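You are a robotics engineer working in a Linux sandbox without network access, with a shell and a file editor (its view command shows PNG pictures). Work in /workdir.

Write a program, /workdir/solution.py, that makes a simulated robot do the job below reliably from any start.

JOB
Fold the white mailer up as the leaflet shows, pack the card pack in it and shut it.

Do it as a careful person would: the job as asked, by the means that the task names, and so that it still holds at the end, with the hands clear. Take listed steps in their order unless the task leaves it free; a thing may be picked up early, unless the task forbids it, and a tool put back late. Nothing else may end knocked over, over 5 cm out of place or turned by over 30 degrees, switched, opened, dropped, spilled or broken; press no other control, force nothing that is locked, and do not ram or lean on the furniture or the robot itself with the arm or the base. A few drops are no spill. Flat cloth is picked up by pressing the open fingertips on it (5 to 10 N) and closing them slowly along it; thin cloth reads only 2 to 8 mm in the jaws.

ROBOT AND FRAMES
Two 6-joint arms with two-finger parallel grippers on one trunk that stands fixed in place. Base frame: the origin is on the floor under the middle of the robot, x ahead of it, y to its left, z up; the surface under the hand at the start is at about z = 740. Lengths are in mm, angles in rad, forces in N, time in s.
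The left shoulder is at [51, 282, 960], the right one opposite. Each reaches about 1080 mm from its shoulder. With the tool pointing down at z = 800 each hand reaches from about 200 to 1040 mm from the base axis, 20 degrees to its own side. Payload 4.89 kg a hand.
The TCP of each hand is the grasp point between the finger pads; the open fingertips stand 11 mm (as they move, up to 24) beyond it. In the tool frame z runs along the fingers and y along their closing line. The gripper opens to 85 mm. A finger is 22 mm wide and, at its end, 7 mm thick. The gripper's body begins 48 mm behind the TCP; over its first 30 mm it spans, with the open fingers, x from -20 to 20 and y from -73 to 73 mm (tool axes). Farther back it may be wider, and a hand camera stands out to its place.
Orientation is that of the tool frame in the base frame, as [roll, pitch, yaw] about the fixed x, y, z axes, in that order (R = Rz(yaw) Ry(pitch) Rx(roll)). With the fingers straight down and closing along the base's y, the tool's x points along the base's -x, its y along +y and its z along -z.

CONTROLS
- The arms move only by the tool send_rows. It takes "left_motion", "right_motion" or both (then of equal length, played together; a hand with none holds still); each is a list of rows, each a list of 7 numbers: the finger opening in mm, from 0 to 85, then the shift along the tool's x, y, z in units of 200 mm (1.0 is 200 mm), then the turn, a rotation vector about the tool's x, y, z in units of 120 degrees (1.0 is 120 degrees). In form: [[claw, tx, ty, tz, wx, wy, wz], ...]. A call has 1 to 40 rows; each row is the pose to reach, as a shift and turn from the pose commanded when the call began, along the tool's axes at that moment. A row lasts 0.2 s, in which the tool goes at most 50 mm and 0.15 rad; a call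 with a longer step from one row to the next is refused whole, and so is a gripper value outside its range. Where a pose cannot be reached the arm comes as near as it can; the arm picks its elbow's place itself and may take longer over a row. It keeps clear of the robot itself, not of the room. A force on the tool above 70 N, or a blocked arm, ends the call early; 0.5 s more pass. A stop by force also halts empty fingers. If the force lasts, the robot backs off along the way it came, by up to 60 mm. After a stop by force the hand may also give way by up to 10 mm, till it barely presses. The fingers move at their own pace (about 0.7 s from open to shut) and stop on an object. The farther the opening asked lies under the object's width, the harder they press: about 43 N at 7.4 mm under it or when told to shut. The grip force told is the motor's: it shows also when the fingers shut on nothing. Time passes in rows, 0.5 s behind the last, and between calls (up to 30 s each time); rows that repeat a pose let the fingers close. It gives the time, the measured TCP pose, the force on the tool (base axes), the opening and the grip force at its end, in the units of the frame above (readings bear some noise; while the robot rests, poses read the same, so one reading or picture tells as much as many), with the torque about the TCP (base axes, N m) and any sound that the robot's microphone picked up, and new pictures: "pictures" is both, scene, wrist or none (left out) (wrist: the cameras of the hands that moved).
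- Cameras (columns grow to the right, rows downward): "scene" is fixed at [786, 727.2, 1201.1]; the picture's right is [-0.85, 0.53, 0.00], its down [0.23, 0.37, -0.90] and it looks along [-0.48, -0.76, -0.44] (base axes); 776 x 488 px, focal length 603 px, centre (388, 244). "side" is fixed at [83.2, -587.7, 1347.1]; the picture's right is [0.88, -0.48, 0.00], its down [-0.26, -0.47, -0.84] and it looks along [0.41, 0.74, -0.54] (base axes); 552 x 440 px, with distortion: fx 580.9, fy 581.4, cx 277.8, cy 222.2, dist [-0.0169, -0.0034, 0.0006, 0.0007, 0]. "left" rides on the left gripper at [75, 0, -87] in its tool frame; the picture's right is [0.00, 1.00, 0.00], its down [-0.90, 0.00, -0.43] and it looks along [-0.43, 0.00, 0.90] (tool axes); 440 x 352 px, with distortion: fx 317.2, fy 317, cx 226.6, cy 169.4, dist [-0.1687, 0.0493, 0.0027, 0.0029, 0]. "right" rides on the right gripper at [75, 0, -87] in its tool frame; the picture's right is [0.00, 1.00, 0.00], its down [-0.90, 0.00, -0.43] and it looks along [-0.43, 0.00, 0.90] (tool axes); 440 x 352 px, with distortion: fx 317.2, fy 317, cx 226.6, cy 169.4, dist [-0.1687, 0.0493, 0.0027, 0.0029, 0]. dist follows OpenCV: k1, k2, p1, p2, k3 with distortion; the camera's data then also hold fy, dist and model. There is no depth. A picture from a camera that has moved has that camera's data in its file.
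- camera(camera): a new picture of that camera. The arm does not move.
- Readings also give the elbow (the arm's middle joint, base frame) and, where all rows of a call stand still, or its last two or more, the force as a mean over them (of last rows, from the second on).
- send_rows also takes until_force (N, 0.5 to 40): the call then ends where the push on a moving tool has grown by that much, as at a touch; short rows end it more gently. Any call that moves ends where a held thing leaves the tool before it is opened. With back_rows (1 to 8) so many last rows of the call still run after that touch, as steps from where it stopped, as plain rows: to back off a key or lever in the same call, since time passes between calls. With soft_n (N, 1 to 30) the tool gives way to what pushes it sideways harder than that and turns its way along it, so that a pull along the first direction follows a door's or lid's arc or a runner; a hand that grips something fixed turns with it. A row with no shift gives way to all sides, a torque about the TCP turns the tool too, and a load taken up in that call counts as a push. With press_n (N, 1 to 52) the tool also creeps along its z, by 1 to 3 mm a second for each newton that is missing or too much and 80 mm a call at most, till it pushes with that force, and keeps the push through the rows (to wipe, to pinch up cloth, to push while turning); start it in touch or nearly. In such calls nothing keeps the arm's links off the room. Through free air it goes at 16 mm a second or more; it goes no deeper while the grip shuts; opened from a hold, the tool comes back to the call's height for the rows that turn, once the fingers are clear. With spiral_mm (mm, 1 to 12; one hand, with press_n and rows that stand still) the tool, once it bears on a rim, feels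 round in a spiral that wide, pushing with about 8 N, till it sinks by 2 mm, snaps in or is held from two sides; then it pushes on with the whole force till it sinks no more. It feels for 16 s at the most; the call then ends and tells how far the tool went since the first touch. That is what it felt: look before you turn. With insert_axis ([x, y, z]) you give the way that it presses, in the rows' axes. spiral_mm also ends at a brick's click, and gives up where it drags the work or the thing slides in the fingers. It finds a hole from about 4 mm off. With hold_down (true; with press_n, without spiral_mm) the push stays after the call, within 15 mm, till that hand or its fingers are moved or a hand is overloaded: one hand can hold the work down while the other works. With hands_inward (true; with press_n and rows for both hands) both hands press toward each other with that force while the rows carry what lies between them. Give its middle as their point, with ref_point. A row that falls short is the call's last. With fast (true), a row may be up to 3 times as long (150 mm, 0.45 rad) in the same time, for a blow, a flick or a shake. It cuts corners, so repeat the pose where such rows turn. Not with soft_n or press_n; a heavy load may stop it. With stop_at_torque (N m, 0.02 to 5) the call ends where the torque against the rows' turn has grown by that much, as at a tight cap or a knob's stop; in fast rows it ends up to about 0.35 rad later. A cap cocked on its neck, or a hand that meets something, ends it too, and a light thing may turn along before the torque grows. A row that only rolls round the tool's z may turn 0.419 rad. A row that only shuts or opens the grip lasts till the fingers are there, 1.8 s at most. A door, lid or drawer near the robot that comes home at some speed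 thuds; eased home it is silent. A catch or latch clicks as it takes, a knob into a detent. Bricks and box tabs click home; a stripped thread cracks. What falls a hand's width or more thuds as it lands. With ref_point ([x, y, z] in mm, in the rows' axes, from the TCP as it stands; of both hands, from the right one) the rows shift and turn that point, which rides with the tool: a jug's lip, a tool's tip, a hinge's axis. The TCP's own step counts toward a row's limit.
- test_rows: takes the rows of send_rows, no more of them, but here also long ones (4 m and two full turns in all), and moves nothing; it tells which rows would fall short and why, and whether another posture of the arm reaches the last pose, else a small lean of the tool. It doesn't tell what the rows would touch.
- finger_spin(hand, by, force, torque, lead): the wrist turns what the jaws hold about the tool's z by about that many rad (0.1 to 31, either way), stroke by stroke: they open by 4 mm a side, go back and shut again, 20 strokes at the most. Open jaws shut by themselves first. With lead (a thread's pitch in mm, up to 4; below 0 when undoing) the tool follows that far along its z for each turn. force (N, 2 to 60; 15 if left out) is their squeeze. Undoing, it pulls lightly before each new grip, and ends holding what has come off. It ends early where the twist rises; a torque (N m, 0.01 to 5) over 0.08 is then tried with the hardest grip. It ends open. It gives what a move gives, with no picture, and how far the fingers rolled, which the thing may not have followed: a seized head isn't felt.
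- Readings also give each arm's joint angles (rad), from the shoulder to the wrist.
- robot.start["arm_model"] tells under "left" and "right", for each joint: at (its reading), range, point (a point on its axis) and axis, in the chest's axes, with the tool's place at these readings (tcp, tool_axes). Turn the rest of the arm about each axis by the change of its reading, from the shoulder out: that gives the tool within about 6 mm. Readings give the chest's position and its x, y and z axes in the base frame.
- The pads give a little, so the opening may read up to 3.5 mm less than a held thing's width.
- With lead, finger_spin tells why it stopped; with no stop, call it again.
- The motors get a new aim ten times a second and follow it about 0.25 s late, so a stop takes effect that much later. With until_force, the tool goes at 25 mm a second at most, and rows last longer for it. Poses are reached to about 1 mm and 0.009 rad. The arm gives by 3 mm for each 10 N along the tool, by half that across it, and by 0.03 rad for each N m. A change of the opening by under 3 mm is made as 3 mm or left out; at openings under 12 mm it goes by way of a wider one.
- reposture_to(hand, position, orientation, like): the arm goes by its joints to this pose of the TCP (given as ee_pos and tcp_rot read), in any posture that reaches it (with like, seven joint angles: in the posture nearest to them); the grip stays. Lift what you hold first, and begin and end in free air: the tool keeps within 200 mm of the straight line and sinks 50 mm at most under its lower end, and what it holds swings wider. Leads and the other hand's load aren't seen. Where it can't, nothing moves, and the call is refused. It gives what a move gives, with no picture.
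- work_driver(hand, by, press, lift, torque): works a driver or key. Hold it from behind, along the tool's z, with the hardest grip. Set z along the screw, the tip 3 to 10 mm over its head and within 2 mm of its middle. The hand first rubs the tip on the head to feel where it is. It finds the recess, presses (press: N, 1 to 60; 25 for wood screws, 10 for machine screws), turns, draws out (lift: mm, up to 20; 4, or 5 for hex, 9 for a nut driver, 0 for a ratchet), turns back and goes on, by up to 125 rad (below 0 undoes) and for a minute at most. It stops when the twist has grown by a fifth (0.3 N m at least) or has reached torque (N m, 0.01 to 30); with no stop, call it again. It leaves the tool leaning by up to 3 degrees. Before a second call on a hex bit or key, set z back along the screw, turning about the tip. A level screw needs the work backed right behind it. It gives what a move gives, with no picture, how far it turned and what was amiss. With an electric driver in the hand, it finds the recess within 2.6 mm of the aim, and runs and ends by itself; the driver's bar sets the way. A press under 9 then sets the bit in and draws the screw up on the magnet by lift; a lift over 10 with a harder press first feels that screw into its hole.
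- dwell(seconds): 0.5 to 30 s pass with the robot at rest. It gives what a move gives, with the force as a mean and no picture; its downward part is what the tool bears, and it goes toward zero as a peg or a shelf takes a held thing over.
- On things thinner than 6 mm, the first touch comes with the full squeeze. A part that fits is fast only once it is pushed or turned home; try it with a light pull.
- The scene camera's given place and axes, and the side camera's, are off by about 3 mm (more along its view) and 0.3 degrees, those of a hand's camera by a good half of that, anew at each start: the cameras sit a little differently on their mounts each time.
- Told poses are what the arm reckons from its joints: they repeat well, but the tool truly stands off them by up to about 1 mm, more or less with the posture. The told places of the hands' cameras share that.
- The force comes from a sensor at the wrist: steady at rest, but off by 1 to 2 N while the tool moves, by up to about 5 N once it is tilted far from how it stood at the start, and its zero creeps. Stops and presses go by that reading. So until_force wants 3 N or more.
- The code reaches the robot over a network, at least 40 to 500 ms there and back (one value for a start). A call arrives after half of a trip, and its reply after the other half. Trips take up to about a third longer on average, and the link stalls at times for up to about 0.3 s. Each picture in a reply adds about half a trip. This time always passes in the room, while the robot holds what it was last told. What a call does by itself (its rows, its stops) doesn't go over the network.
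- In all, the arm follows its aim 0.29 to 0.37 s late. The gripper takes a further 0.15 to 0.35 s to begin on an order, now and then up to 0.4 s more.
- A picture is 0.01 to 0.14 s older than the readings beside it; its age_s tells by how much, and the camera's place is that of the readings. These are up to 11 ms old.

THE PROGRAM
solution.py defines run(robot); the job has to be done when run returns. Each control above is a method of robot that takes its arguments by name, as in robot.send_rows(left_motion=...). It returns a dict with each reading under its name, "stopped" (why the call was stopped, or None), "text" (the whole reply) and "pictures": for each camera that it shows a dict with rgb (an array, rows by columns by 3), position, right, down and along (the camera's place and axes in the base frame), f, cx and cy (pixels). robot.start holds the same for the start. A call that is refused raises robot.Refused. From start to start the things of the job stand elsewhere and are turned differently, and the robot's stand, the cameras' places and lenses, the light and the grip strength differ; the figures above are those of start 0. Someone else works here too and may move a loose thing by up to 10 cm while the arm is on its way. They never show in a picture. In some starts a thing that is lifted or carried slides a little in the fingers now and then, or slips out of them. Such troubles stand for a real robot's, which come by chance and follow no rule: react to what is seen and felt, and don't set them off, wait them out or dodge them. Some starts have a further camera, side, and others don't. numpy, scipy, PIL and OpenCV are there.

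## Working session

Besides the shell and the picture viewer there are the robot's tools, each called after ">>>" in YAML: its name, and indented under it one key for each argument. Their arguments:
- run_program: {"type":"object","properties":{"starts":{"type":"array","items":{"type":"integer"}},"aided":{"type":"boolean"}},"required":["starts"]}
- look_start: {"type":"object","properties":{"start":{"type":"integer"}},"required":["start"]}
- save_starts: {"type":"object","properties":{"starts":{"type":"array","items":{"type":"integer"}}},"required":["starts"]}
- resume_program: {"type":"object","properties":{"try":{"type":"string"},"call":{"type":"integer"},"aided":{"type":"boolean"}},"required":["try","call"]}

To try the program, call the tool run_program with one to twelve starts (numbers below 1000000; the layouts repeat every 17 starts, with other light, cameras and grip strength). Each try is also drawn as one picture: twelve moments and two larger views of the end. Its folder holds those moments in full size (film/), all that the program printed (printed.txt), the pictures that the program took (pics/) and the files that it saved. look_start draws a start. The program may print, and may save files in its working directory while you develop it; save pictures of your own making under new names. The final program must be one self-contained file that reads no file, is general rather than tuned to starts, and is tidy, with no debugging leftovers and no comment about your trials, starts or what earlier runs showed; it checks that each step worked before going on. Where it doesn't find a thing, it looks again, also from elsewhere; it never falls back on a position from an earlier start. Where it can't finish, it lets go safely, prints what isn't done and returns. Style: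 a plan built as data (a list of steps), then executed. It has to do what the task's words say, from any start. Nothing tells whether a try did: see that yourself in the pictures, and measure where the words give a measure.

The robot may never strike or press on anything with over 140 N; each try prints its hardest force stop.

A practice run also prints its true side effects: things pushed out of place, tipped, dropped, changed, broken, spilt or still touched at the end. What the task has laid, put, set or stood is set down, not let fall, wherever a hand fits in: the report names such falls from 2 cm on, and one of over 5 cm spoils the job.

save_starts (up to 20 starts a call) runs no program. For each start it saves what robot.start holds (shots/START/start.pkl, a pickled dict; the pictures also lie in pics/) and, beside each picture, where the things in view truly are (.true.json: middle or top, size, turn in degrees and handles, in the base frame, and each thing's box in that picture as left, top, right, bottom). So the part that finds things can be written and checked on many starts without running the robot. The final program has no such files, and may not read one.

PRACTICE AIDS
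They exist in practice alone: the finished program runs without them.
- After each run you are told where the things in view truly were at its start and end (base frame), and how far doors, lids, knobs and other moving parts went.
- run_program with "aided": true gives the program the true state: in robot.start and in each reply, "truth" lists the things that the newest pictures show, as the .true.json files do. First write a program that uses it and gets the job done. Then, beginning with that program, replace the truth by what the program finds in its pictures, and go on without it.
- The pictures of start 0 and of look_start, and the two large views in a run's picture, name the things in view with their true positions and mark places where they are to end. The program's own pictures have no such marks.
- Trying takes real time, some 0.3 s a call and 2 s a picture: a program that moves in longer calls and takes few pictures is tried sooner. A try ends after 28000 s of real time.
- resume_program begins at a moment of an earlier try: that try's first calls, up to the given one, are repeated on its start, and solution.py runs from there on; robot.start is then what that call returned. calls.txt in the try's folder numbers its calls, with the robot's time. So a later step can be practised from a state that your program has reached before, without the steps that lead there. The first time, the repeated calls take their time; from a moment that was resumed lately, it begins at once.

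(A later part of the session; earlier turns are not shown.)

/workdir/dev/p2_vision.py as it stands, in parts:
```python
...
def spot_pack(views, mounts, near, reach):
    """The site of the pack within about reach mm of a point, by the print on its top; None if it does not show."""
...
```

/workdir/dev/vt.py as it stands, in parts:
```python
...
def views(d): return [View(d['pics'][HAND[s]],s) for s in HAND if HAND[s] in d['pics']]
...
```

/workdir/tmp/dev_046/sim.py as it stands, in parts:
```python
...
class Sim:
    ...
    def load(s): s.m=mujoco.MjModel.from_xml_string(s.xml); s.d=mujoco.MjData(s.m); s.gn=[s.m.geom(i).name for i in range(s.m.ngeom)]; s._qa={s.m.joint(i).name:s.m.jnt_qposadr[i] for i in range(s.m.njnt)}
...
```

>>> run_program:
  starts: [1,4,5,7,9,10]
  aided: true

```text
start 1: the program ran to its end; ended at 797 s after 275 calls; force stops 0; side effects: none; picture: runs/047_start1/film.png
truly, at the start (base frame, mm): white mailer middle [324.0, 139.0, 741.0], turned -95.0 degrees; card pack middle [386.0, -121.0, 752.0], turned 122.0 degrees; white mailer inside top [328.0, 138.0, 742.0], turned -95.0 degrees; mailer leaflet middle [713.0, 101.0, 873.0], turned -99.0 degrees; white mailer right lid wing middle [465.0, 32.0, 741.0], turned to 0.0 degrees (shut 90.0, open 0.0); white mailer tuck flap middle [541.0, 121.0, 741.0], turned to -0.0 degrees (shut 90.0, open 0.0); white mailer right back ear middle [388.0, 28.0, 741.0], turned to 0.0 degrees (shut 90.0, open 0.0); white mailer lid middle [471.0, 127.0, 741.0], turned to -0.0 degrees (shut 90.0, open 0.0); white mailer left lid wing middle [481.0, 221.0, 741.0], turned to 0.0 degrees (shut 90.0, open 0.0); white mailer left back ear middle [405.0, 238.0, 741.0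], turned to 0.0 degrees (shut 90.0, open 0.0); white mailer left inner wall middle [336.0, 299.0, 741.0], turned to 0.0 degrees (shut 90.0, open 0.0); white mailer back wall middle [398.0, 133.0, 741.0], turned to -0.0 degrees (shut 90.0, open 0.0); white mailer right inner wall middle [311.0, -21.0, 741.0], turned to 0.0 degrees (shut 90.0, open 0.0); white mailer right wall top middle [313.0, 4.0, 741.0], turned to -0.0 degrees (shut 90.0, open 0.0); white mailer left wall top middle [334.0, 273.0, 741.0], turned to -0.0 degrees (shut 90.0, open 0.0); white mailer right outer wall middle [315.0, 29.0, 741.0], turned to -0.0 degrees (shut 90.0, open 0.0)
truly, at the end (base frame, mm): white mailer middle [426.0, 175.0, 741.0], turned -94.0 degrees; card pack middle [424.0, 168.0, 754.0], turned -94.0 degrees; white mailer inside top [430.0, 175.0, 742.0], turned -94.0 degrees; white mailer left wall top middle [431.0, 259.0, 788.0], turned to 90.1 degrees (shut 90.0, open 0.0); white mailer right wall top middle [420.0, 91.0, 788.0], turned to 88.7 degrees (shut 90.0, open 0.0); white mailer left lid wing middle [429.0, 250.0, 770.0], turned to 97.0 degrees (shut 90.0, open 0.0); white mailer right front ear middle [391.0, 93.0, 763.0], turned to 89.4 degrees (shut 90.0, open 0.0); white mailer left outer wall middle [431.0, 261.0, 765.0], turned to 89.4 degrees (shut 90.0, open 0.0); white mailer right lid wing middle [419.0, 102.0, 770.0], turned to 103.2 degrees (shut 90.0, open 0.0); white mailer left inner wall middle [431.0, 256.0, 765.0], turned to 89.0 degrees (shut 90.0, open 0.0); white mailer left front ear middle [401.0, 260.0, 763.0], turned to 89.4 degrees (shut 90.0, open 0.0); white mailer right outer wall middle [420.0, 89.0, 765.0], turned to 89.4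 degrees (shut 90.0, open 0.0); white mailer right inner wall middle [421.0, 94.0, 765.0], turned to 90.4 degrees (shut 90.0, open 0.0); white mailer left back ear middle [460.0, 257.0, 762.0], turned to 89.4 degrees (shut 90.0, open 0.0); white mailer lid middle [426.0, 175.0, 787.0], turned to 89.8 degrees (shut 90.0, open 0.0); white mailer right back ear middle [449.0, 90.0, 762.0], turned to 89.4 degrees (shut 90.0, open 0.0)
truly, parts that move: white mailer right lid wing turns from 90 (shut) to 0 (open) degrees: 0 at the start, 0 to 172 on the way, 103.2 at the end; white mailer tuck flap turns from 90 (shut) to 0 (open) degrees: -0 at the start, -0.1 to 132.5 on the way, 89.7 at the end; white mailer right back ear turns from 90 (shut) to 0 (open) degrees: 0 at the start, -59.7 to 159.7 on the way, 89.4 at the end; white mailer lid turns from 90 (shut) to 0 (open) degrees: -0 at the start, -10 to 89.8 on the way, 89.8 at the end; white mailer left lid wing turns from 90 (shut) to 0 (open) degrees: 0 at the start, -0.9 to 171 on the way, 97 at the end; white mailer left back ear turns from 90 (shut) to 0 (open) degrees: 0 at the start, -59.7 to 159.2 on the way, 89.4 at the end; white mailer left inner wall turns from 90 (shut) to 0 (open) degrees: 0 at the start, 0 to 96.3 on the way, 89 at the end; white mailer back wall turns from 90 (shut) to 0 (open) degrees: -0 at the start, -0 to 160.6 on the way, 91.3 at the end
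The mailer is folded, packed and shut.

start 4: the program ran to its end; ended at 638 s after 257 calls; force stops 0; side effects: none; picture: runs/047_start4/film.png
truly, at the start (base frame, mm): white mailer middle [430.0, 186.0, 741.0], turned -115.0 degrees; card pack middle [519.0, -171.0, 752.0], turned 56.0 degrees; white mailer inside top [434.0, 185.0, 742.0], turned -115.0 degrees; white mailer right lid wing middle [525.0, 36.0, 741.0], turned to 0.0 degrees (shut 90.0, open 0.0); white mailer tuck flap middle [627.0, 92.0, 741.0], turned to -0.0 degrees (shut 90.0, open 0.0); white mailer left inner wall middle [499.0, 331.0, 741.0], turned to 0.0 degrees (shut 90.0, open 0.0); mailer leaflet middle [837.0, 109.0, 873.0], turned -70.0 degrees; white mailer left back ear middle [541.0, 250.0, 741.0], turned to 0.0 degrees (shut 90.0, open 0.0); white mailer left wall top middle [488.0, 308.0, 741.0], turned to -0.0 degrees (shut 90.0, open 0.0); white mailer lid middle [564.0, 123.0, 741.0], turned to -0.0 degrees (shut 90.0, open 0.0); white mailer left lid wing middle [606.0, 207.0, 741.0], turned to 0.0 degrees (shut 90.0, open 0.0); white mailer left outer wall middle [477.0, 285.0, 741.0], turned to -0.0 degrees (shut 90.0, open 0.0); white mailer right back ear middle [451.0, 60.0, 741.0], turned to 0.0 degrees (shut 90.0, open 0.0); white mailer left front ear middle [410.0, 313.0, 741.0], turned to -0.0 degrees (shut 90.0, open 0.0); white mailer back wall middle [497.0, 154.0, 741.0], turned to -0.0 degrees (shut 90.0, open 0.0); white mailer right wall top middle [372.0, 64.0, 741.0], turned to -0.0 degrees (shut 90.0, open 0.0)
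truly, at the end (base frame, mm): card pack middle [431.0, 116.0, 754.0], turned 88.0 degrees; white mailer left wall top middle [437.0, 207.0, 788.0], turned to 88.0 degrees (shut 90.0, open 0.0); white mailer right wall top middle [431.0, 40.0, 788.0], turned to 88.4 degrees (shut 90.0, open 0.0); white mailer left lid wing middle [435.0, 200.0, 770.0], turned to 91.9 degrees (shut 90.0, open 0.0); white mailer left outer wall middle [437.0, 209.0, 765.0], turned to 89.4 degrees (shut 90.0, open 0.0); white mailer left inner wall middle [437.0, 204.0, 765.0], turned to 91.1 degrees (shut 90.0, open 0.0); white mailer right lid wing middle [429.0, 50.0, 771.0], turned to 103.2 degrees (shut 90.0, open 0.0); white mailer right outer wall middle [431.0, 37.0, 765.0], turned to 89.4 degrees (shut 90.0, open 0.0); white mailer right inner wall middle [431.0, 43.0, 765.0], turned to 90.7 degrees (shut 90.0, open 0.0); white mailer lid middle [434.0, 123.0, 787.0], turned to 89.7 degrees (shut 90.0, open 0.0); white mailer tuck flap middle [384.0, 125.0, 766.0], turned to 89.9 degrees (shut 90.0, open 0.0); white mailer front wall middle [382.0, 125.0, 764.0], turned to 89.2 degrees (shut 90.0, open 0.0); white mailer back wall middle [484.0, 122.0, 765.0], turned to 91.3 degrees (shut 90.0, open 0.0)
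truly, parts that move: white mailer right lid wing turns from 90 (shut) to 0 (open) degrees: 0 at the start, 0 to 172 on the way, 103.2 at the end; white mailer tuck flap turns from 90 (shut) to 0 (open) degrees: -0 at the start, -0 to 131.4 on the way, 89.9 at the end; white mailer left inner wall turns from 90 (shut) to 0 (open) degrees: 0 at the start, 0 to 106.2 on the way, 91.1 at the end; white mailer left back ear turns from 90 (shut) to 0 (open) degrees: 0 at the start, -65.7 to 159.3 on the way, 89.4 at the end; white mailer left wall top turns from 90 (shut) to 0 (open) degrees: -0 at the start, -1 to 88.1 on the way, 88 at the end; white mailer lid turns from 90 (shut) to 0 (open) degrees: -0 at the start, -7.8 to 89.7 on the way, 89.7 at the end; white mailer left lid wing turns from 90 (shut) to 0 (open) degrees: 0 at the start, -1.4 to 170.7 on the way, 91.9 at the end; white mailer left outer wall turns from 90 (shut) to 0 (open) degrees: -0 at the start, -4.1 to 90.5 on the way, 89.4 at the end
Could not put the card pack in at once: the pack is not under the hand.
The mailer is folded, packed and shut.

start 5: the program ran to its end; ended at 634 s after 227 calls; force stops 0; side effects: none; picture: runs/047_start5/film.png
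truly, at the start (base frame, mm): white mailer middle [392.0, 247.0, 741.0], turned -57.0 degrees; card pack middle [416.0, -72.0, 752.0], turned -48.0 degrees; white mailer inside top [396.0, 249.0, 742.0], turned -57.0 degrees; white mailer left lid wing middle [467.0, 407.0, 741.0], turned to 0.0 degrees (shut 90.0, open 0.0); white mailer tuck flap middle [575.0, 365.0, 741.0], turned to -0.0 degrees (shut 90.0, open 0.0); white mailer lid middle [516.0, 327.0, 741.0], turned to -0.0 degrees (shut 90.0, open 0.0); white mailer left back ear middle [396.0, 374.0, 741.0], turned to 0.0 degrees (shut 90.0, open 0.0); white mailer right inner wall middle [479.0, 112.0, 741.0], turned to 0.0 degrees (shut 90.0, open 0.0); mailer leaflet middle [738.0, 175.0, 873.0], turned -87.0 degrees; white mailer back wall middle [455.0, 287.0, 741.0], turned to -0.0 degrees (shut 90.0, open 0.0); white mailer right wall top middle [466.0, 133.0, 741.0], turned to -0.0 degrees (shut 90.0, open 0.0); white mailer right lid wing middle [569.0, 249.0, 741.0], turned to 0.0 degrees (shut 90.0, open 0.0); white mailer right outer wall middle [452.0, 155.0, 741.0], turned to -0.0 degrees (shut 90.0, open 0.0); white mailer left outer wall middle [333.0, 338.0, 741.0], turned to -0.0 degrees (shut 90.0, open 0.0); white mailer right back ear middle [511.0, 198.0, 741.0], turned to 0.0 degrees (shut 90.0, open 0.0); white mailer left wall top middle [319.0, 360.0, 741.0], turned to -0.0 degrees (shut 90.0, open 0.0)
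truly, at the end (base frame, mm): white mailer middle [431.0, 224.0, 741.0], turned -91.0 degrees; card pack middle [416.0, -72.0, 752.0], turned -48.0 degrees; white mailer inside top [435.0, 224.0, 742.0], turned -91.0 degrees; white mailer left lid wing middle [484.0, 318.0, 840.0], turned to 0.4 degrees (shut 90.0, open 0.0); white mailer tuck flap middle [484.0, 223.0, 908.0], turned to 0.5 degrees (shut 90.0, open 0.0); white mailer right lid wing middle [482.0, 129.0, 840.0], turned to 0.1 degrees (shut 90.0, open 0.0); white mailer left wall top middle [432.0, 308.0, 788.0], turned to 89.1 degrees (shut 90.0, open 0.0); white mailer lid middle [483.0, 223.0, 838.0], turned to -0.5 degrees (shut 90.0, open 0.0); white mailer right wall top middle [430.0, 140.0, 788.0], turned to 88.5 degrees (shut 90.0, open 0.0); white mailer left outer wall middle [432.0, 310.0, 765.0], turned to 89.4 degrees (shut 90.0, open 0.0); white mailer left inner wall middle [432.0, 305.0, 765.0], turned to 90.0 degrees (shut 90.0, open 0.0); white mailer right front ear middle [400.0, 141.0, 763.0], turned to 89.4 degrees (shut 90.0, open 0.0); white mailer left back ear middle [461.0, 307.0, 763.0], turned to 89.4 degrees (shut 90.0, open 0.0); white mailer right inner wall middle [430.0, 143.0, 765.0], turned to 90.6 degrees (shut 90.0, open 0.0); white mailer right outer wall middle [430.0, 138.0, 765.0], turned to 89.4 degrees (shut 90.0, open 0.0); white mailer front wall middle [380.0, 225.0, 764.0], turned to 89.4 degrees (shut 90.0, open 0.0)
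truly, parts that move: white mailer left lid wing turns from 90 (shut) to 0 (open) degrees: 0 at the start, 0 to 0.6 on the way, 0.4 at the end; white mailer tuck flap turns from 90 (shut) to 0 (open) degrees: -0 at the start, -0 to 0.6 on the way, 0.5 at the end; white mailer lid turns from 90 (shut) to 0 (open) degrees: -0 at the start, -0.5 to 9.3 on the way, -0.5 at the end; white mailer left back ear turns from 90 (shut) to 0 (open) degrees: 0 at the start, -59.4 to 160.1 on the way, 89.4 at the end; white mailer right inner wall turns from 90 (shut) to 0 (open) degrees: 0 at the start, 0 to 106 on the way, 90.6 at the end; white mailer back wall turns from 90 (shut) to 0 (open) degrees: -0 at the start, -0.1 to 160.5 on the way, 89.5 at the end; white mailer right wall top turns from 90 (shut) to 0 (open) degrees: -0 at the start, -0 to 88.5 on the way, 88.5 at the end; white mailer right lid wing turns from 90 (shut) to 0 (open) degrees: 0 at the start, 0 to 0.1 on the way, 0.1 at the end
Could not put the card pack in at once: the pack is not under the hand.
Could not put the card pack in at once: the pack is not under the hand.
Could not put the card pack in at once: the pack is not under the hand.
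Stopped: 3 tries to put the card pack in have failed.  Not done: put the card pack in; fold the tuck flap and the wings; crease the lid; shut the lid.

start 7: the program ran to its end; ended at 557 s after 227 calls; force stops 0; side effects: none; picture: runs/047_start7/film.png
truly, at the start (base frame, mm): white mailer middle [380.0, 87.0, 741.0], turned -84.0 degrees; card pack middle [448.0, -260.0, 752.0], turned -14.0 degrees; white mailer inside top [384.0, 87.0, 742.0], turned -84.0 degrees; white mailer left lid wing middle [519.0, 197.0, 741.0], turned to 0.0 degrees (shut 90.0, open 0.0); white mailer lid middle [527.0, 102.0, 741.0], turned to -0.0 degrees (shut 90.0, open 0.0); white mailer left back ear middle [442.0, 199.0, 741.0], turned to 0.0 degrees (shut 90.0, open 0.0); white mailer tuck flap middle [597.0, 110.0, 741.0], turned to -0.0 degrees (shut 90.0, open 0.0); white mailer back wall middle [454.0, 95.0, 741.0], turned to -0.0 degrees (shut 90.0, open 0.0); mailer leaflet middle [752.0, 49.0, 873.0], turned -89.0 degrees; white mailer left outer wall middle [369.0, 196.0, 741.0], turned to -0.0 degrees (shut 90.0, open 0.0); white mailer left wall top middle [366.0, 221.0, 741.0], turned to -0.0 degrees (shut 90.0, open 0.0); white mailer left inner wall middle [363.0, 246.0, 741.0], turned to 0.0 degrees (shut 90.0, open 0.0); white mailer right lid wing middle [539.0, 9.0, 741.0], turned to 0.0 degrees (shut 90.0, open 0.0); white mailer right inner wall middle [397.0, -73.0, 741.0], turned to 0.0 degrees (shut 90.0, open 0.0); white mailer right back ear middle [464.0, -10.0, 741.0], turned to 0.0 degrees (shut 90.0, open 0.0); white mailer right wall top middle [394.0, -48.0, 741.0], turned to -0.0 degrees (shut 90.0, open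 0.0)
truly, at the end (base frame, mm): white mailer middle [428.0, 118.0, 741.0], turned -92.0 degrees; card pack middle [448.0, -260.0, 752.0], turned -14.0 degrees; white mailer inside top [432.0, 118.0, 742.0], turned -92.0 degrees; white mailer left lid wing middle [485.0, 210.0, 840.0], turned to 0.5 degrees (shut 90.0, open 0.0); white mailer tuck flap middle [482.0, 116.0, 908.0], turned to 0.5 degrees (shut 90.0, open 0.0); white mailer right lid wing middle [477.0, 21.0, 840.0], turned to 0.1 degrees (shut 90.0, open 0.0); white mailer left wall top middle [432.0, 202.0, 788.0], turned to 90.1 degrees (shut 90.0, open 0.0); white mailer right wall top middle [424.0, 35.0, 788.0], turned to 86.5 degrees (shut 90.0, open 0.0); white mailer lid middle [481.0, 116.0, 838.0], turned to -0.9 degrees (shut 90.0, open 0.0); white mailer right front ear middle [395.0, 36.0, 763.0], turned to 89.4 degrees (shut 90.0, open 0.0); white mailer left outer wall middle [432.0, 204.0, 765.0], turned to 89.4 degrees (shut 90.0, open 0.0); white mailer left inner wall middle [431.0, 199.0, 765.0], turned to 89.0 degrees (shut 90.0, open 0.0); white mailer right inner wall middle [424.0, 37.0, 765.0], turned to 92.6 degrees (shut 90.0, open 0.0); white mailer right outer wall middle [424.0, 32.0, 765.0], turned to 89.4 degrees (shut 90.0, open 0.0); white mailer left back ear middle [461.0, 200.0, 763.0], turned to 89.4 degrees (shut 90.0, open 0.0); white mailer right back ear middle [454.0, 33.0, 763.0], turned to 89.4 degrees (shut 90.0, open 0.0)
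truly, parts that move: white mailer left lid wing turns from 90 (shut) to 0 (open) degrees: 0 at the start, 0 to 0.6 on the way, 0.5 at the end; white mailer lid turns from 90 (shut) to 0 (open) degrees: -0 at the start, -1.5 to 7.8 on the way, -0.9 at the end; white mailer left back ear turns from 90 (shut) to 0 (open) degrees: 0 at the start, -70.9 to 161.5 on the way, 89.4 at the end; white mailer tuck flap turns from 90 (shut) to 0 (open) degrees: -0 at the start, -0 to 0.6 on the way, 0.5 at the end; white mailer back wall turns from 90 (shut) to 0 (open) degrees: -0 at the start, -0 to 163.9 on the way, 89.4 at the end; white mailer left outer wall turns from 90 (shut) to 0 (open) degrees: -0 at the start, -3.8 to 90.5 on the way, 89.4 at the end; white mailer left wall top turns from 90 (shut) to 0 (open) degrees: -0 at the start, -1 to 90.7 on the way, 90.1 at the end; white mailer left inner wall turns from 90 (shut) to 0 (open) degrees: 0 at the start, 0 to 98.2 on the way, 89 at the end
Could not put the card pack in at once: the pack is not under the hand.
Could not put the card pack in at once: the pack is not under the hand.
Could not put the card pack in at once: the pack is not under the hand.
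Stopped: 3 tries to put the card pack in have failed.  Not done: put the card pack in; fold the tuck flap and the wings; crease the lid; shut the lid.

start 9: the program ran to its end; ended at 604 s after 245 calls; force stops 0; side effects: none; picture: runs/047_start9/film.png
truly, at the start (base frame, mm): white mailer middle [359.0, 100.0, 741.0], turned -65.0 degrees; card pack middle [303.0, -202.0, 752.0], turned -165.0 degrees; white mailer inside top [363.0, 102.0, 742.0], turned -65.0 degrees; mailer leaflet middle [745.0, 184.0, 873.0], turned -73.0 degrees; white mailer tuck flap middle [556.0, 193.0, 741.0], turned to -0.0 degrees (shut 90.0, open 0.0); white mailer right inner wall middle [428.0, -45.0, 741.0], turned to 0.0 degrees (shut 90.0, open 0.0); white mailer left lid wing middle [454.0, 250.0, 741.0], turned to 0.0 degrees (shut 90.0, open 0.0); white mailer right wall top middle [417.0, -22.0, 741.0], turned to -0.0 degrees (shut 90.0, open 0.0); white mailer lid middle [493.0, 163.0, 741.0], turned to -0.0 degrees (shut 90.0, open 0.0); white mailer right outer wall middle [406.0, 1.0, 741.0], turned to -0.0 degrees (shut 90.0, open 0.0); white mailer right back ear middle [470.0, 36.0, 741.0], turned to 0.0 degrees (shut 90.0, open 0.0); white mailer right lid wing middle [535.0, 79.0, 741.0], turned to 0.0 degrees (shut 90.0, open 0.0); white mailer right front ear middle [339.0, -26.0, 741.0], turned to -0.0 degrees (shut 90.0, open 0.0); white mailer left back ear middle [380.0, 226.0, 741.0], turned to 0.0 degrees (shut 90.0, open 0.0); white mailer back wall middle [427.0, 132.0, 741.0], turned to -0.0 degrees (shut 90.0, open 0.0)
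truly, at the end (base frame, mm): white mailer middle [423.0, 119.0, 741.0], turned -91.0 degrees; card pack middle [303.0, -202.0, 752.0], turned -165.0 degrees; white mailer inside top [427.0, 119.0, 742.0], turned -91.0 degrees; white mailer left lid wing middle [476.0, 213.0, 840.0], turned to 0.5 degrees (shut 90.0, open 0.0); white mailer tuck flap middle [475.0, 118.0, 908.0], turned to 0.4 degrees (shut 90.0, open 0.0); white mailer right lid wing middle [473.0, 23.0, 840.0], turned to 0.1 degrees (shut 90.0, open 0.0); white mailer left wall top middle [424.0, 203.0, 788.0], turned to 87.9 degrees (shut 90.0, open 0.0); white mailer lid middle [475.0, 118.0, 838.0], turned to 0.2 degrees (shut 90.0, open 0.0); white mailer right wall top middle [421.0, 35.0, 788.0], turned to 88.8 degrees (shut 90.0, open 0.0); white mailer left outer wall middle [424.0, 205.0, 765.0], turned to 89.4 degrees (shut 90.0, open 0.0); white mailer left inner wall middle [424.0, 200.0, 765.0], turned to 91.2 degrees (shut 90.0, open 0.0); white mailer right front ear middle [392.0, 36.0, 763.0], turned to 89.4 degrees (shut 90.0, open 0.0); white mailer left back ear middle [454.0, 202.0, 763.0], turned to 89.4 degrees (shut 90.0, open 0.0); white mailer right outer wall middle [421.0, 33.0, 765.0], turned to 89.4 degrees (shut 90.0, open 0.0); white mailer right inner wall middle [422.0, 38.0, 765.0], turned to 90.3 degrees (shut 90.0, open 0.0); white mailer front wall middle [372.0, 120.0, 764.0], turned to 89.3 degrees (shut 90.0, open 0.0)
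truly, parts that move: white mailer tuck flap turns from 90 (shut) to 0 (open) degrees: -0 at the start, -0 to 0.6 on the way, 0.4 at the end; white mailer right inner wall turns from 90 (shut) to 0 (open) degrees: 0 at the start, 0 to 106.1 on the way, 90.3 at the end; white mailer left lid wing turns from 90 (shut) to 0 (open) degrees: 0 at the start, 0 to 0.6 on the way, 0.5 at the end; white mailer right wall top turns from 90 (shut) to 0 (open) degrees: -0 at the start, -0 to 88.9 on the way, 88.8 at the end; white mailer lid turns from 90 (shut) to 0 (open) degrees: -0 at the start, -1.7 to 6.5 on the way, 0.2 at the end; white mailer right outer wall turns from 90 (shut) to 0 (open) degrees: -0 at the start, -4.1 to 90.5 on the way, 89.4 at the end; white mailer right back ear turns from 90 (shut) to 0 (open) degrees: 0 at the start, -69.2 to 157.7 on the way, 89.4 at the end; white mailer right lid wing turns from 90 (shut) to 0 (open) degrees: 0 at the start, 0 to 0.1 on the way, 0.1 at the end
Could not put the card pack in at once: the pack is not under the hand.
Could not put the card pack in at once: the pack is not under the hand.
Could not put the card pack in at once: the pack is not under the hand.
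Stopped: 3 tries to put the card pack in have failed.  Not done: put the card pack in; fold the tuck flap and the wings; crease the lid; shut the lid.

start 10: the program ran to its end; ended at 185 s after 76 calls; force stops 0; side effects: card mailer left inner is still touched; picture: runs/047_start10/film.png
truly, at the start (base frame, mm): white mailer middle [396.0, 278.0, 741.0], turned -69.0 degrees; card pack middle [420.0, -61.0, 752.0], turned 54.0 degrees; white mailer inside top [400.0, 280.0, 742.0], turned -69.0 degrees; white mailer left back ear middle [426.0, 403.0, 741.0], turned to 0.0 degrees (shut 90.0, open 0.0); white mailer left lid wing middle [502.0, 421.0, 741.0], turned to 0.0 degrees (shut 90.0, open 0.0); white mailer left inner wall middle [338.0, 428.0, 741.0], turned to 0.0 degrees (shut 90.0, open 0.0); white mailer left wall top middle [347.0, 405.0, 741.0], turned to -0.0 degrees (shut 90.0, open 0.0); white mailer left outer wall middle [356.0, 381.0, 741.0], turned to -0.0 degrees (shut 90.0, open 0.0); mailer leaflet middle [758.0, 154.0, 873.0], turned -104.0 degrees; white mailer back wall middle [465.0, 305.0, 741.0], turned to -0.0 degrees (shut 90.0, open 0.0); white mailer lid middle [534.0, 332.0, 741.0], turned to -0.0 degrees (shut 90.0, open 0.0); white mailer right inner wall middle [454.0, 129.0, 741.0], turned to 0.0 degrees (shut 90.0, open 0.0); white mailer right wall top middle [445.0, 152.0, 741.0], turned to -0.0 degrees (shut 90.0, open 0.0); white mailer left front ear middle [290.0, 350.0, 741.0], turned to -0.0 degrees (shut 90.0, open 0.0); white mailer right back ear middle [502.0, 207.0, 741.0], turned to 0.0 degrees (shut 90.0, open 0.0); white mailer tuck flap middle [599.0, 357.0, 741.0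], turned to -0.0 degrees (shut 90.0, open 0.0)
truly, at the end (base frame, mm): white mailer middle [430.0, 235.0, 741.0], turned -90.0 degrees; card pack middle [420.0, -61.0, 752.0], turned 54.0 degrees; white mailer inside top [434.0, 235.0, 742.0], turned -90.0 degrees; white mailer left inner wall middle [429.0, 395.0, 741.0], turned to 0.7 degrees (shut 90.0, open 0.0); white mailer left wall top middle [429.0, 370.0, 741.0], turned to -0.6 degrees (shut 90.0, open 0.0); white mailer left outer wall middle [429.0, 344.0, 741.0], turned to -0.1 degrees (shut 90.0, open 0.0); white mailer lid middle [505.0, 236.0, 835.0], turned to -0.1 degrees (shut 90.0, open 0.0); white mailer left back ear middle [485.0, 341.0, 762.0], turned to 0.1 degrees (shut 90.0, open 0.0); white mailer back wall middle [487.0, 235.0, 764.0], turned to 75.5 degrees (shut 90.0, open 0.0); white mailer left front ear middle [364.0, 340.0, 758.0], turned to -1.1 degrees (shut 90.0, open 0.0); white mailer left lid wing middle [505.0, 330.0, 837.0], turned to 0.6 degrees (shut 90.0, open 0.0); white mailer tuck flap middle [523.0, 235.0, 903.0], turned to 0.6 degrees (shut 90.0, open 0.0); white mailer right lid wing middle [506.0, 141.0, 837.0], turned to 0.2 degrees (shut 90.0, open 0.0); white mailer right back ear middle [487.0, 130.0, 762.0], turned to 0.1 degrees (shut 90.0, open 0.0); white mailer front wall middle [364.0, 234.0, 759.0], turned to 51.0 degrees (shut 90.0, open 0.0); white mailer right outer wall middle [431.0, 125.0, 741.0], turned to 0.7 degrees (shut 90.0, open 0.0)
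truly, parts that move: white mailer left back ear turns from 90 (shut) to 0 (open) degrees: 0 at the start, -1.9 to 0.1 on the way, 0.1 at the end; white mailer left lid wing turns from 90 (shut) to 0 (open) degrees: 0 at the start, 0 to 0.6 on the way, 0.6 at the end; white mailer left inner wall turns from 90 (shut) to 0 (open) degrees: 0 at the start, 0 to 0.7 on the way, 0.7 at the end; white mailer left wall top turns from 90 (shut) to 0 (open) degrees: -0 at the start, -0.6 to -0 on the way, -0.6 at the end; white mailer left outer wall turns from 90 (shut) to 0 (open) degrees: -0 at the start, -3.7 to 0.8 on the way, -0.1 at the end; white mailer back wall turns from 90 (shut) to 0 (open) degrees: -0 at the start, -0 to 144.3 on the way, 75.5 at the end; white mailer lid turns from 90 (shut) to 0 (open) degrees: -0 at the start, -0.1 to 8 on the way, -0.1 at the end; white mailer right inner wall turns from 90 (shut) to 0 (open) degrees: 0 at the start, 0 to 0 on the way, -0 at the end
Could not stand the front and back walls up at once: a pose is out of reach.
Stopped: a pose is out of reach.  Not done: stand the front and back walls up; fold the right ears in; fold the left ears in; roll the right wall over; roll the left wall over; put the card pack in; fold the tuck flap and the wings; crease the lid; shut the lid.
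```

```bash
cd /workdir; cp -r dev tmp/dev_047; cat runs/047_start1/log.txt | cut -c1-210; echo; tail -8 runs/047_start10/log.txt | cut -c1-330; echo; tail -8 runs/047_start5/log.txt | cut -c1-200
```

```text
[2 c6 t11] == survey [ 0.9 -1.1 2.2] [ 1.9 -1. 5.9] @[324. 139.] -4.8 sh0.69 pk0.83 err[-0.3 -0.5] 0 perr[ 2. -4.] Lid=1 fmax2
[3 c10 t26] confirm 130 130 err[-0.3 -0.5] 0 F[0 0 0][ 0 0 -1] w[50.5, 85.3]
[3 c11 t29] pressed F[-2 -1 6][ 0 0 -1] w[50.5, 85.3]
[3 c12 t33] slid F[-1 -1 7][0 0 0] w[50.5, 85.3]
[4 c16 t40] == make room at the blank's front edge @[346. 140.] -6.3 sh0.98 pk0.82 err[-0. -0.1] -0 perr[-1. 1.] Lid=0 fmax7
[5 c20 t55] confirm 127 127 err[-0. -0.1] -0 F[ 0 -1 0][0 0 0] w[50.0, 85.3]
[5 c21 t57] pressed F[-1 -2 6][0 0 0] w[50.0, 85.3]
[5 c22 t59] slid F[-3 0 6][0 0 0] w[50.8, 85.3]
[6 c26 t67] == make room at the blank's front edge @[354. 140.] -6.8 sh0.98 pk0.80 err[0.4 0. ] 0 perr[-1. 1.] Lid=0 fmax7
[7 c30 t82] confirm 146 146 err[0.4 0. ] 0 F[-5 -6 35][0 0 0] w[53.2, 85.3]
[8 c43 t119] == start the front crease @[357. 141.] -6.2 sh0.98 pk0.81 err[0.5 0.1] -0 perr[-1. 1.] F=55 Lid=0 fmax35 stopped in row 3 (left hand): the held thing left the tool; the commanded pose is now the me
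[9 c54 t146] == draw the mailer to the work site @[356. 174.] 0.2 sh0.95 pk0.80 err[ 0.1 -0. ] 0 perr[-1. 1.] F=55 Lid=0 fmax8
[10 c58 t162] confirm 156 156 err[ 0.1 -0. ] 0 F[-7 -2 30][0 0 0] w[0.0, 85.3]
[10 c65 t193] over F[-5 -2 31][ 6 3 12] w[0.0, 1.9]
[11 c74 t216] == start the back crease @[359. 174.] 0.4 sh0.89 pk0.80 err[-0.3 -0. ] -1 perr[-1. 1.] F=51 B=77 Lid=-2 fmax32
[12 c85 t244] == draw the mailer to the work site @[429. 175.] 0.2 sh0.92 pk0.81 err[ 0.1 -0.3] 0 perr[-0. 3.] F=50 B=79 Lid=-2 fmax4
[13 c89 t261] confirm 158 158 err[ 0.1 -0.3] 0 F[-1 -7 36][-1 0 0] w[63.7, 85.3]
[13 c92 t286] over F[-4 -6 34][4 1 5] w[63.7, 0.0]
[14 c102 t333] == stand the front and back walls up @[428. 176.] -0.2 sh0.87 pk0.80 err[ 0.5 -0.4] -0 perr[-0. 3.] F=89 B=99 Lid=-1 lfe=-10 lbe=-30 rfe=-12 rbe=-31 fmax37 stopped in row 3 (left hand): the held 
[15 c108 t349] confirm 104 104 err[ 0.5 -0.4] -0 F[ 0 -1 0][0 0 0] w[1.9, 84.8]
[16 c121 t386] == fold the right ears in @[427. 176.] -0.5 sh0.88 pk0.81 err[ 0.3 -0.3] -1 perr[-0. 3.] F=88 B=90 Lid=-1 lfe=-11 lbe=-30 rfe=84 rbe=84 fmax2
[17 c127 t402] confirm 120 120 err[ 0.3 -0.3] 0 F[-1 -1 -1][0 0 0] w[85.3, 1.9]
[18 c140 t441] == fold the left ears in @[427. 176.] -0.8 sh0.89 pk0.80 err[-0.1 -0.4] 0 perr[-0. 4.] F=88 B=90 Lid=-1 lfe=83 lbe=83 rfe=85 rbe=84 fmax3
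[19 c146 t458] confirm 117 117 err[-0.1 -0.4] 0 F[-1 -1 0][0 0 0] w[1.9, 84.8]
[19 c156 t495] rolled F[-1 0 -1][0 0 0] w[1.9, 8.1] stopped in row 20 (right hand): the held thing left the tool; the commanded pose is now the measured one
[19 c158 t500] stroked F[-2 0 -3][1 0 7] w[1.9, 6.5]
[19 c163 t509] pressed F[ 0 -1 -2][-1 0 6] w[1.9, 0.0] heard: click
[20 c170 t518] == roll the right wall over @[428. 177.] -1.0 sh0.86 pk0.80 err[ 0. -0.4] 0 perr[-0. 4.] F=88 B=90 Lid=-1 lfe=83 lbe=83 rO=90 fmax7
[21 c176 t535] confirm 111 111 err[ 0. -0.4] 0 F[-1 -1 -1][0 0 0] w[85.3, 1.9]
[21 c186 t572] rolled F[0 1 0][ 0 -1 0] w[7.3, 1.9] stopped in row 20 (left hand): the held thing left the tool; the commanded pose is now the measured one
[21 c188 t577] stroked F[0 0 4][ 0 1 -2] w[6.5, 1.9] heard: click
[21 c193 t587] pressed F[-3 -1 8][1 1 0] w[0.0, 1.9]
[22 c200 t597] == roll the left wall over @[427. 176.] -1.2 sh0.83 pk0.80 err[ 0.1 -0.3] -0 perr[-0. 4.] F=89 B=90 Lid=-2 lO=90 rO=90 fmax9
[23 c206 t613] confirm 94 94 err[ 0.1 -0.3] -0 F[-1 -2 0][ 0 -1 0] w[1.9, 85.3]
[24 c211 t626] gripped F[-1 -1 0][0 0 1] w[1.9, 55.9]
[24 c217 t644] released F[ 2 -2 0][-3 0 -1] w[1.9, 63.7]
[25 c223 t654] == put the card pack in @[427. 175.] -1.6 sh0.85 pk0.85 err[ 0.4 -0.5] -1 perr[-0. 0.] F=89 B=91 Lid=-3 lO=90 rO=90 fmax3
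[26 c228 t668] confirm 76 76 err[ 0.4 -0.5] 0 F[-2 -2 -1][0 0 0] w[1.9, 85.3]
[26 c230 t677] tuck F[-1 -2 -1][-1 0 2] w[1.9, 0.0]
[26 c236 t696] squeezed F[ 1 -2 -1][-2 1 0] w[1.9, 7.3]
[26 c243 t711] squeezed F[-1 -2 -1][0 2 0] w[8.1, 7.3] stopped in row 4 (left hand): the held thing left the tool; the commanded pose is now the measured one
[27 c250 t724] == fold the tuck flap and the wings @[426. 176.] -2.3 sh0.85 pk0.82 err[-0.6 0.5] -0 perr[1. 0.] F=90 B=90 Lid=-1 T=70 lW=97 lO=90 rW=104 rO=90 fmax4
[27 c253 t745] creased F[-1 -2 -1][ 1 -1 0] w[85.3, 0.0]
[28 c257 t751] == crease the lid @[430. 175.] -3.7 sh0.88 pk0.54 err[-0.6 0.2] 0 perr[-3. 1.] F=90 B=92 Lid=28 T=69 lW=95/97 lO=90 rW=103 rO=90 fmax2
[28 c259 t763] half F[-1 -1 -1][0 0 1] w[85.3, 78.3]
[28 c261 t769] backed F[-1 0 0][1 0 1] w[0.0, 78.3]
[28 c263 t774] in F[-1 -1 0][0 1 5] w[0.0, 56.4] stopped in row 10 (right hand): the held thing left the tool; the commanded pose is now the measured one
[28 c264 t776] 24 F[-1 0 0][-3 -1 6] w[0.0, 55.9]
[28 c265 t778] 12 F[-1 -1 0][2 0 4] w[0.0, 56.4]
[28 c267 t782] down F[-1 -1 0][0 0 4] w[0.0, 70.7]
[28 c268 t784] free F[-1 0 0][0 0 0] w[0.0, 70.5]
[28 c270 t788] shut F[-1 -1 0][0 0 2] w[0.0, 0.0]
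[29 c275 t796] == shut the lid @[425. 175.] -3.9 sh0.89 pk0.51 err[-0.6 -0. ] 0 perr[2. 1.] F=90 B=91 Lid=91 T=85 lW=95/97 lO=90 rW=110/103 rO=91 fmax7

[4 c24 t56] == start the front crease @[398. 279.] 21.5 sh0.87 pk0.87 err[ 0.7 -1.1] -0 perr[-2. 2.] F=53 Lid=0 fmax37 stopped in row 3 (left hand): the held thing left the tool; the commanded pose is now the measured one
[5 c35 t78] == draw the mailer to the work site @[399. 234.] 0.0 sh0.95 pk0.87 err[ 0.1 -0.6] 0 perr[-2. 0.] F=53 Lid=0 fmax8
[6 c39 t91] confirm 149 149 err[ 0.1 -0.6] 0 F[-7 -1 30][ 0 -1 0] w[0.0, 85.2]
[6 c46 t118] over F[-4 -2 30][ 5 5 11] w[0.0, 2.0]
[7 c55 t138] == start the back crease @[403. 234.] -0.0 sh0.86 pk0.86 err[ 0.5 -0.6] -0 perr[-2. 0.] F=51 B=77 Lid=-2 fmax32
[8 c66 t161] == draw the mailer to the work site @[430. 234.] 0.2 sh0.84 pk0.87 err[-0.3 -0.9] 0 perr[-2. 1.] F=51 B=77 Lid=-2 fmax4
[9 c70 t175] confirm 148 148 err[-0.3 -0.9] 0 F[-2 -4 34][ 0 -1 0] w[62.0, 85.2]
[10 c72 t181] trouble err[-0.3 -0.9] 0 F[-2 -4 34][-1 -1 1] w[62.0, 0.0] right hand out of reach, approached as far as the arm can: row 20 (row 20: joint 3 at its end (1 is at the shoulder); sh

[21 c187 t551] trouble err[ 0.4 -0.2] 0 F[0 0 0][1 0 0] w[1.9, 84.7]
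[22 c194 t563] == put the card pack in @[430. 223.] -0.8 sh0.81 pk0.81 err[ 0.5 -1. ] 0 perr[1. 1.] F=89 B=90 Lid=-1 lO=90 rO=90 fmax1
[23 c200 t578] confirm 99 99 err[-0.5 -1. ] 0 F[0 0 0][0 0 1] w[1.9, 84.7]
[25 c203 t583] trouble err[-0.5 -1. ] 0 F[0 0 0][1 0 0] w[1.9, 84.7]
[26 c210 t595] == put the card pack in @[431. 223.] -0.8 sh0.81 pk0.80 err[-0.2 -1.1] 0 perr[1. 1.] F=89 B=90 Lid=-1 lO=90 rO=90 fmax1
[27 c216 t610] confirm 99 99 err[-0.2 -1.1] 0 F[ 0 -1 0][0 1 1] w[1.9, 84.7]
[29 c219 t616] trouble err[-0.2 -1.1] 0 F[ 0 -1 0][1 0 0] w[1.9, 84.7]
[30 c226 t627] == put the card pack in @[431. 223.] -0.8 sh0.80 pk0.80 err[ 0. -1.2] 0 perr[1. 1.] F=89 B=90 Lid=-1 lO=90 rO=90 fmax2
```

```bash
cd /workdir; tail -2 runs/047_start10/log.txt | cut -c100-400; for s in 4 5 7 9 10; do echo $s; grep -E "== (survey|stand|roll)|stroked|pressed" runs/047_start$s/log.txt | cut -c1-150; done; python3 - <<'E'
import sys; sys.path.insert(0,'/workdir/dev')
from vt import *
ims=[]
for r in (1,4,5,7,9):
    k=0
    for f in sorted(glob.glob(f'runs/047_start{r}/d*_view.pkl')):
        d=pickle.load(open(f,'rb'))
        if list(d['pics'])==['right'] and d['pics']['right']['position'][2]<960:
            v=views(d); st=d['state']; p=spot_pack(v,st['mounts'],st['pack'],120); print(r,f[-12:],round(spot_pack.likeness,2))
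            if k==0: ims.append(d['pics']['right']['rgb'][:,:,::-1])
            k+=1
cv2.imwrite('tmp/a.png',np.hstack([cv2.resize(i,None,fx=.7,fy=.7) for i in ims]))
E
```

```text
pproached as far as the arm can: row 20 (row 20: joint 3 at its end (1 is at the shoulder); sh
4
[2 c6 t9] == survey [ 0.3 -1.3 4.9] [ 0.4 -0. 2.5] @[429. 184.] -25.7 sh0.90 pk0.87 err[-1.1 -1.9] -1 perr[ -2. -11.] Lid=1 fmax2
[9 c71 t223] == stand the front and back walls up @[432. 122.] -0.3 sh0.82 pk0.66 err[-1.2 -2.3] -0 perr[-3. -2.] F=88 B=101 Lid=-1 lfe=-8 lbe=-33 rfe
[14 c126 t366] stroked F[ 1 -2 1][-1 1 5] w[2.0, 6.4]
[14 c131 t374] pressed F[1 1 0][-1 -1 7] w[2.0, 0.0] heard: click
[15 c138 t382] == roll the right wall over @[430. 122.] -0.6 sh0.82 pk0.73 err[-1.5 -2.1] -1 perr[-4. -2.] F=88 B=89 Lid=-0 lfe=83 lbe=82 rO=89 fmax7
[16 c155 t431] stroked F[0 1 8][ 2 -1 -2] w[6.4, 2.0] heard: click
[16 c160 t440] pressed F[-1 0 8][ 2 0 -1] w[0.0, 2.0]
[17 c167 t448] == roll the left wall over @[429. 121.] -0.9 sh0.81 pk0.66 err[-2. -2.1] 0 perr[-4. -2.] F=89 B=90 Lid=-1 lO=90 rO=90 fmax8
5
[2 c6 t11] == survey [-0.9 0.6 3.7] [ 0.4 -0.5 1.5] @[393. 246.] 32.9 sh0.91 pk0.82 err[ 1. -1.5] -0 perr[ 3. -1.] Lid=0 fmax1
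[10 c82 t275] == stand the front and back walls up @[429. 223.] -0.5 sh0.86 pk0.80 err[ 1. -0.8] -0 perr[1. 2.] F=90 B=99 Lid=-0 lfe=-10 lbe=-30 rfe=-
[15 c137 t438] stroked F[ 0 0 -1][0 0 3] w[1.9, 6.5]
[15 c142 t447] pressed F[0 0 0][ 0 -1 6] w[1.9, 0.0] heard: click
[16 c149 t456] == roll the right wall over @[432. 224.] -0.6 sh0.84 pk0.80 err[ 0.6 -1.1] -1 perr[1. 1.] F=88 B=89 Lid=-1 lfe=82 lbe=83 rO=90 fmax7
[17 c166 t512] stroked F[-1 1 7][-1 1 1] w[6.5, 1.9]
[17 c171 t521] pressed F[-2 0 8][0 2 1] w[0.0, 1.9] heard: click
[18 c178 t530] == roll the left wall over @[430. 224.] -0.6 sh0.82 pk0.81 err[ 0.4 -0.2] 0 perr[2. 1.] F=90 B=89 Lid=-1 lO=91 rO=90 fmax8
7
[2 c6 t9] == survey [0.3 0.4 2.8] [ 1.2 -1.9 6.5] @[380. 87.] 5.8 sh0.66 pk0.78 err[0.4 0.4] -0 perr[-4. 8.] Lid=-0 fmax1
[10 c82 t246] == stand the front and back walls up @[428. 120.] -0.4 sh0.87 pk0.82 err[0.2 0.8] -0 perr[-2. 6.] F=90 B=100 Lid=-1 lfe=-10 lbe=-37 rfe=
[15 c137 t392] stroked F[ 0 1 -3][-2 -2 9] w[2.1, 6.5] heard: click
[15 c142 t401] pressed F[ 0 1 -2][-1 0 7] w[2.1, 0.0]
[16 c149 t409] == roll the right wall over @[428. 120.] -1.4 sh0.84 pk0.82 err[-0.3 1. ] -0 perr[-1. 5.] F=89 B=89 Lid=-0 lfe=81 lbe=83 rO=90 fmax9
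[17 c166 t459] stroked F[ 0 -1 10][ 1 1 -1] w[6.5, 2.1] heard: click
[17 c171 t467] pressed F[-3 0 7][1 0 0] w[0.0, 2.1]
[18 c178 t475] == roll the left wall over @[428. 120.] -1.5 sh0.84 pk0.81 err[0.6 0.9] -1 perr[-2. 5.] F=88 B=91 Lid=-3 lO=90 rO=90 fmax10
9
[2 c6 t9] == survey [ 0. -0.2 3.8] [ 0.1 -0.8 1.7] @[358. 101.] 25.3 sh0.94 pk0.81 err[-1. 0.5] 0 perr[-6. -1.] Lid=0 fmax2
[12 c100 t297] == stand the front and back walls up @[426. 121.] -0.4 sh0.90 pk0.54 err[-1.7 -0.1] -0 perr[-3. 3.] F=89 B=100 Lid=-0 lfe=-8 lbe=-36 rf
[17 c155 t442] stroked F[0 2 0][-1 -3 8] w[1.9, 6.5]
[17 c160 t450] pressed F[ 1 -1 0][-1 0 7] w[1.9, 0.0] heard: click
[18 c167 t457] == roll the right wall over @[425. 120.] -1.1 sh0.87 pk0.53 err[-1.7 0.7] -0 perr[-3. 3.] F=88 B=90 Lid=0 lfe=80 lbe=81 rO=90 fmax8
[19 c184 t508] stroked F[ 0 -1 7][ 0 1 -1] w[6.5, 1.9] heard: click
[19 c189 t517] pressed F[-2 0 8][0 0 0] w[0.0, 1.9]
[20 c196 t525] == roll the left wall over @[423. 120.] -1.2 sh0.87 pk0.51 err[-1.9 0.8] -0 perr[-3. 3.] F=89 B=91 Lid=-1 lO=90 rO=90 fmax9
10
[2 c6 t9] == survey [-0.1 0.5 4.4] [ 0.7 -0.6 5. ] @[395. 278.] 21.0 sh0.85 pk0.88 err[-0.6 -0.2] 0 perr[-2. 0.] Lid=1 fmax2
1 d24_view.pkl 0.72
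4 d19_view.pkl 0.47
4 d23_view.pkl 0.72
5 d20_view.pkl 0.67
5 d24_view.pkl 0.69
5 d28_view.pkl 0.67
7 d20_view.pkl 0.66
7 d24_view.pkl 0.66
7 d28_view.pkl 0.66
9 d22_view.pkl 0.66
9 d26_view.pkl 0.67
9 d30_view.pkl 0.67
```

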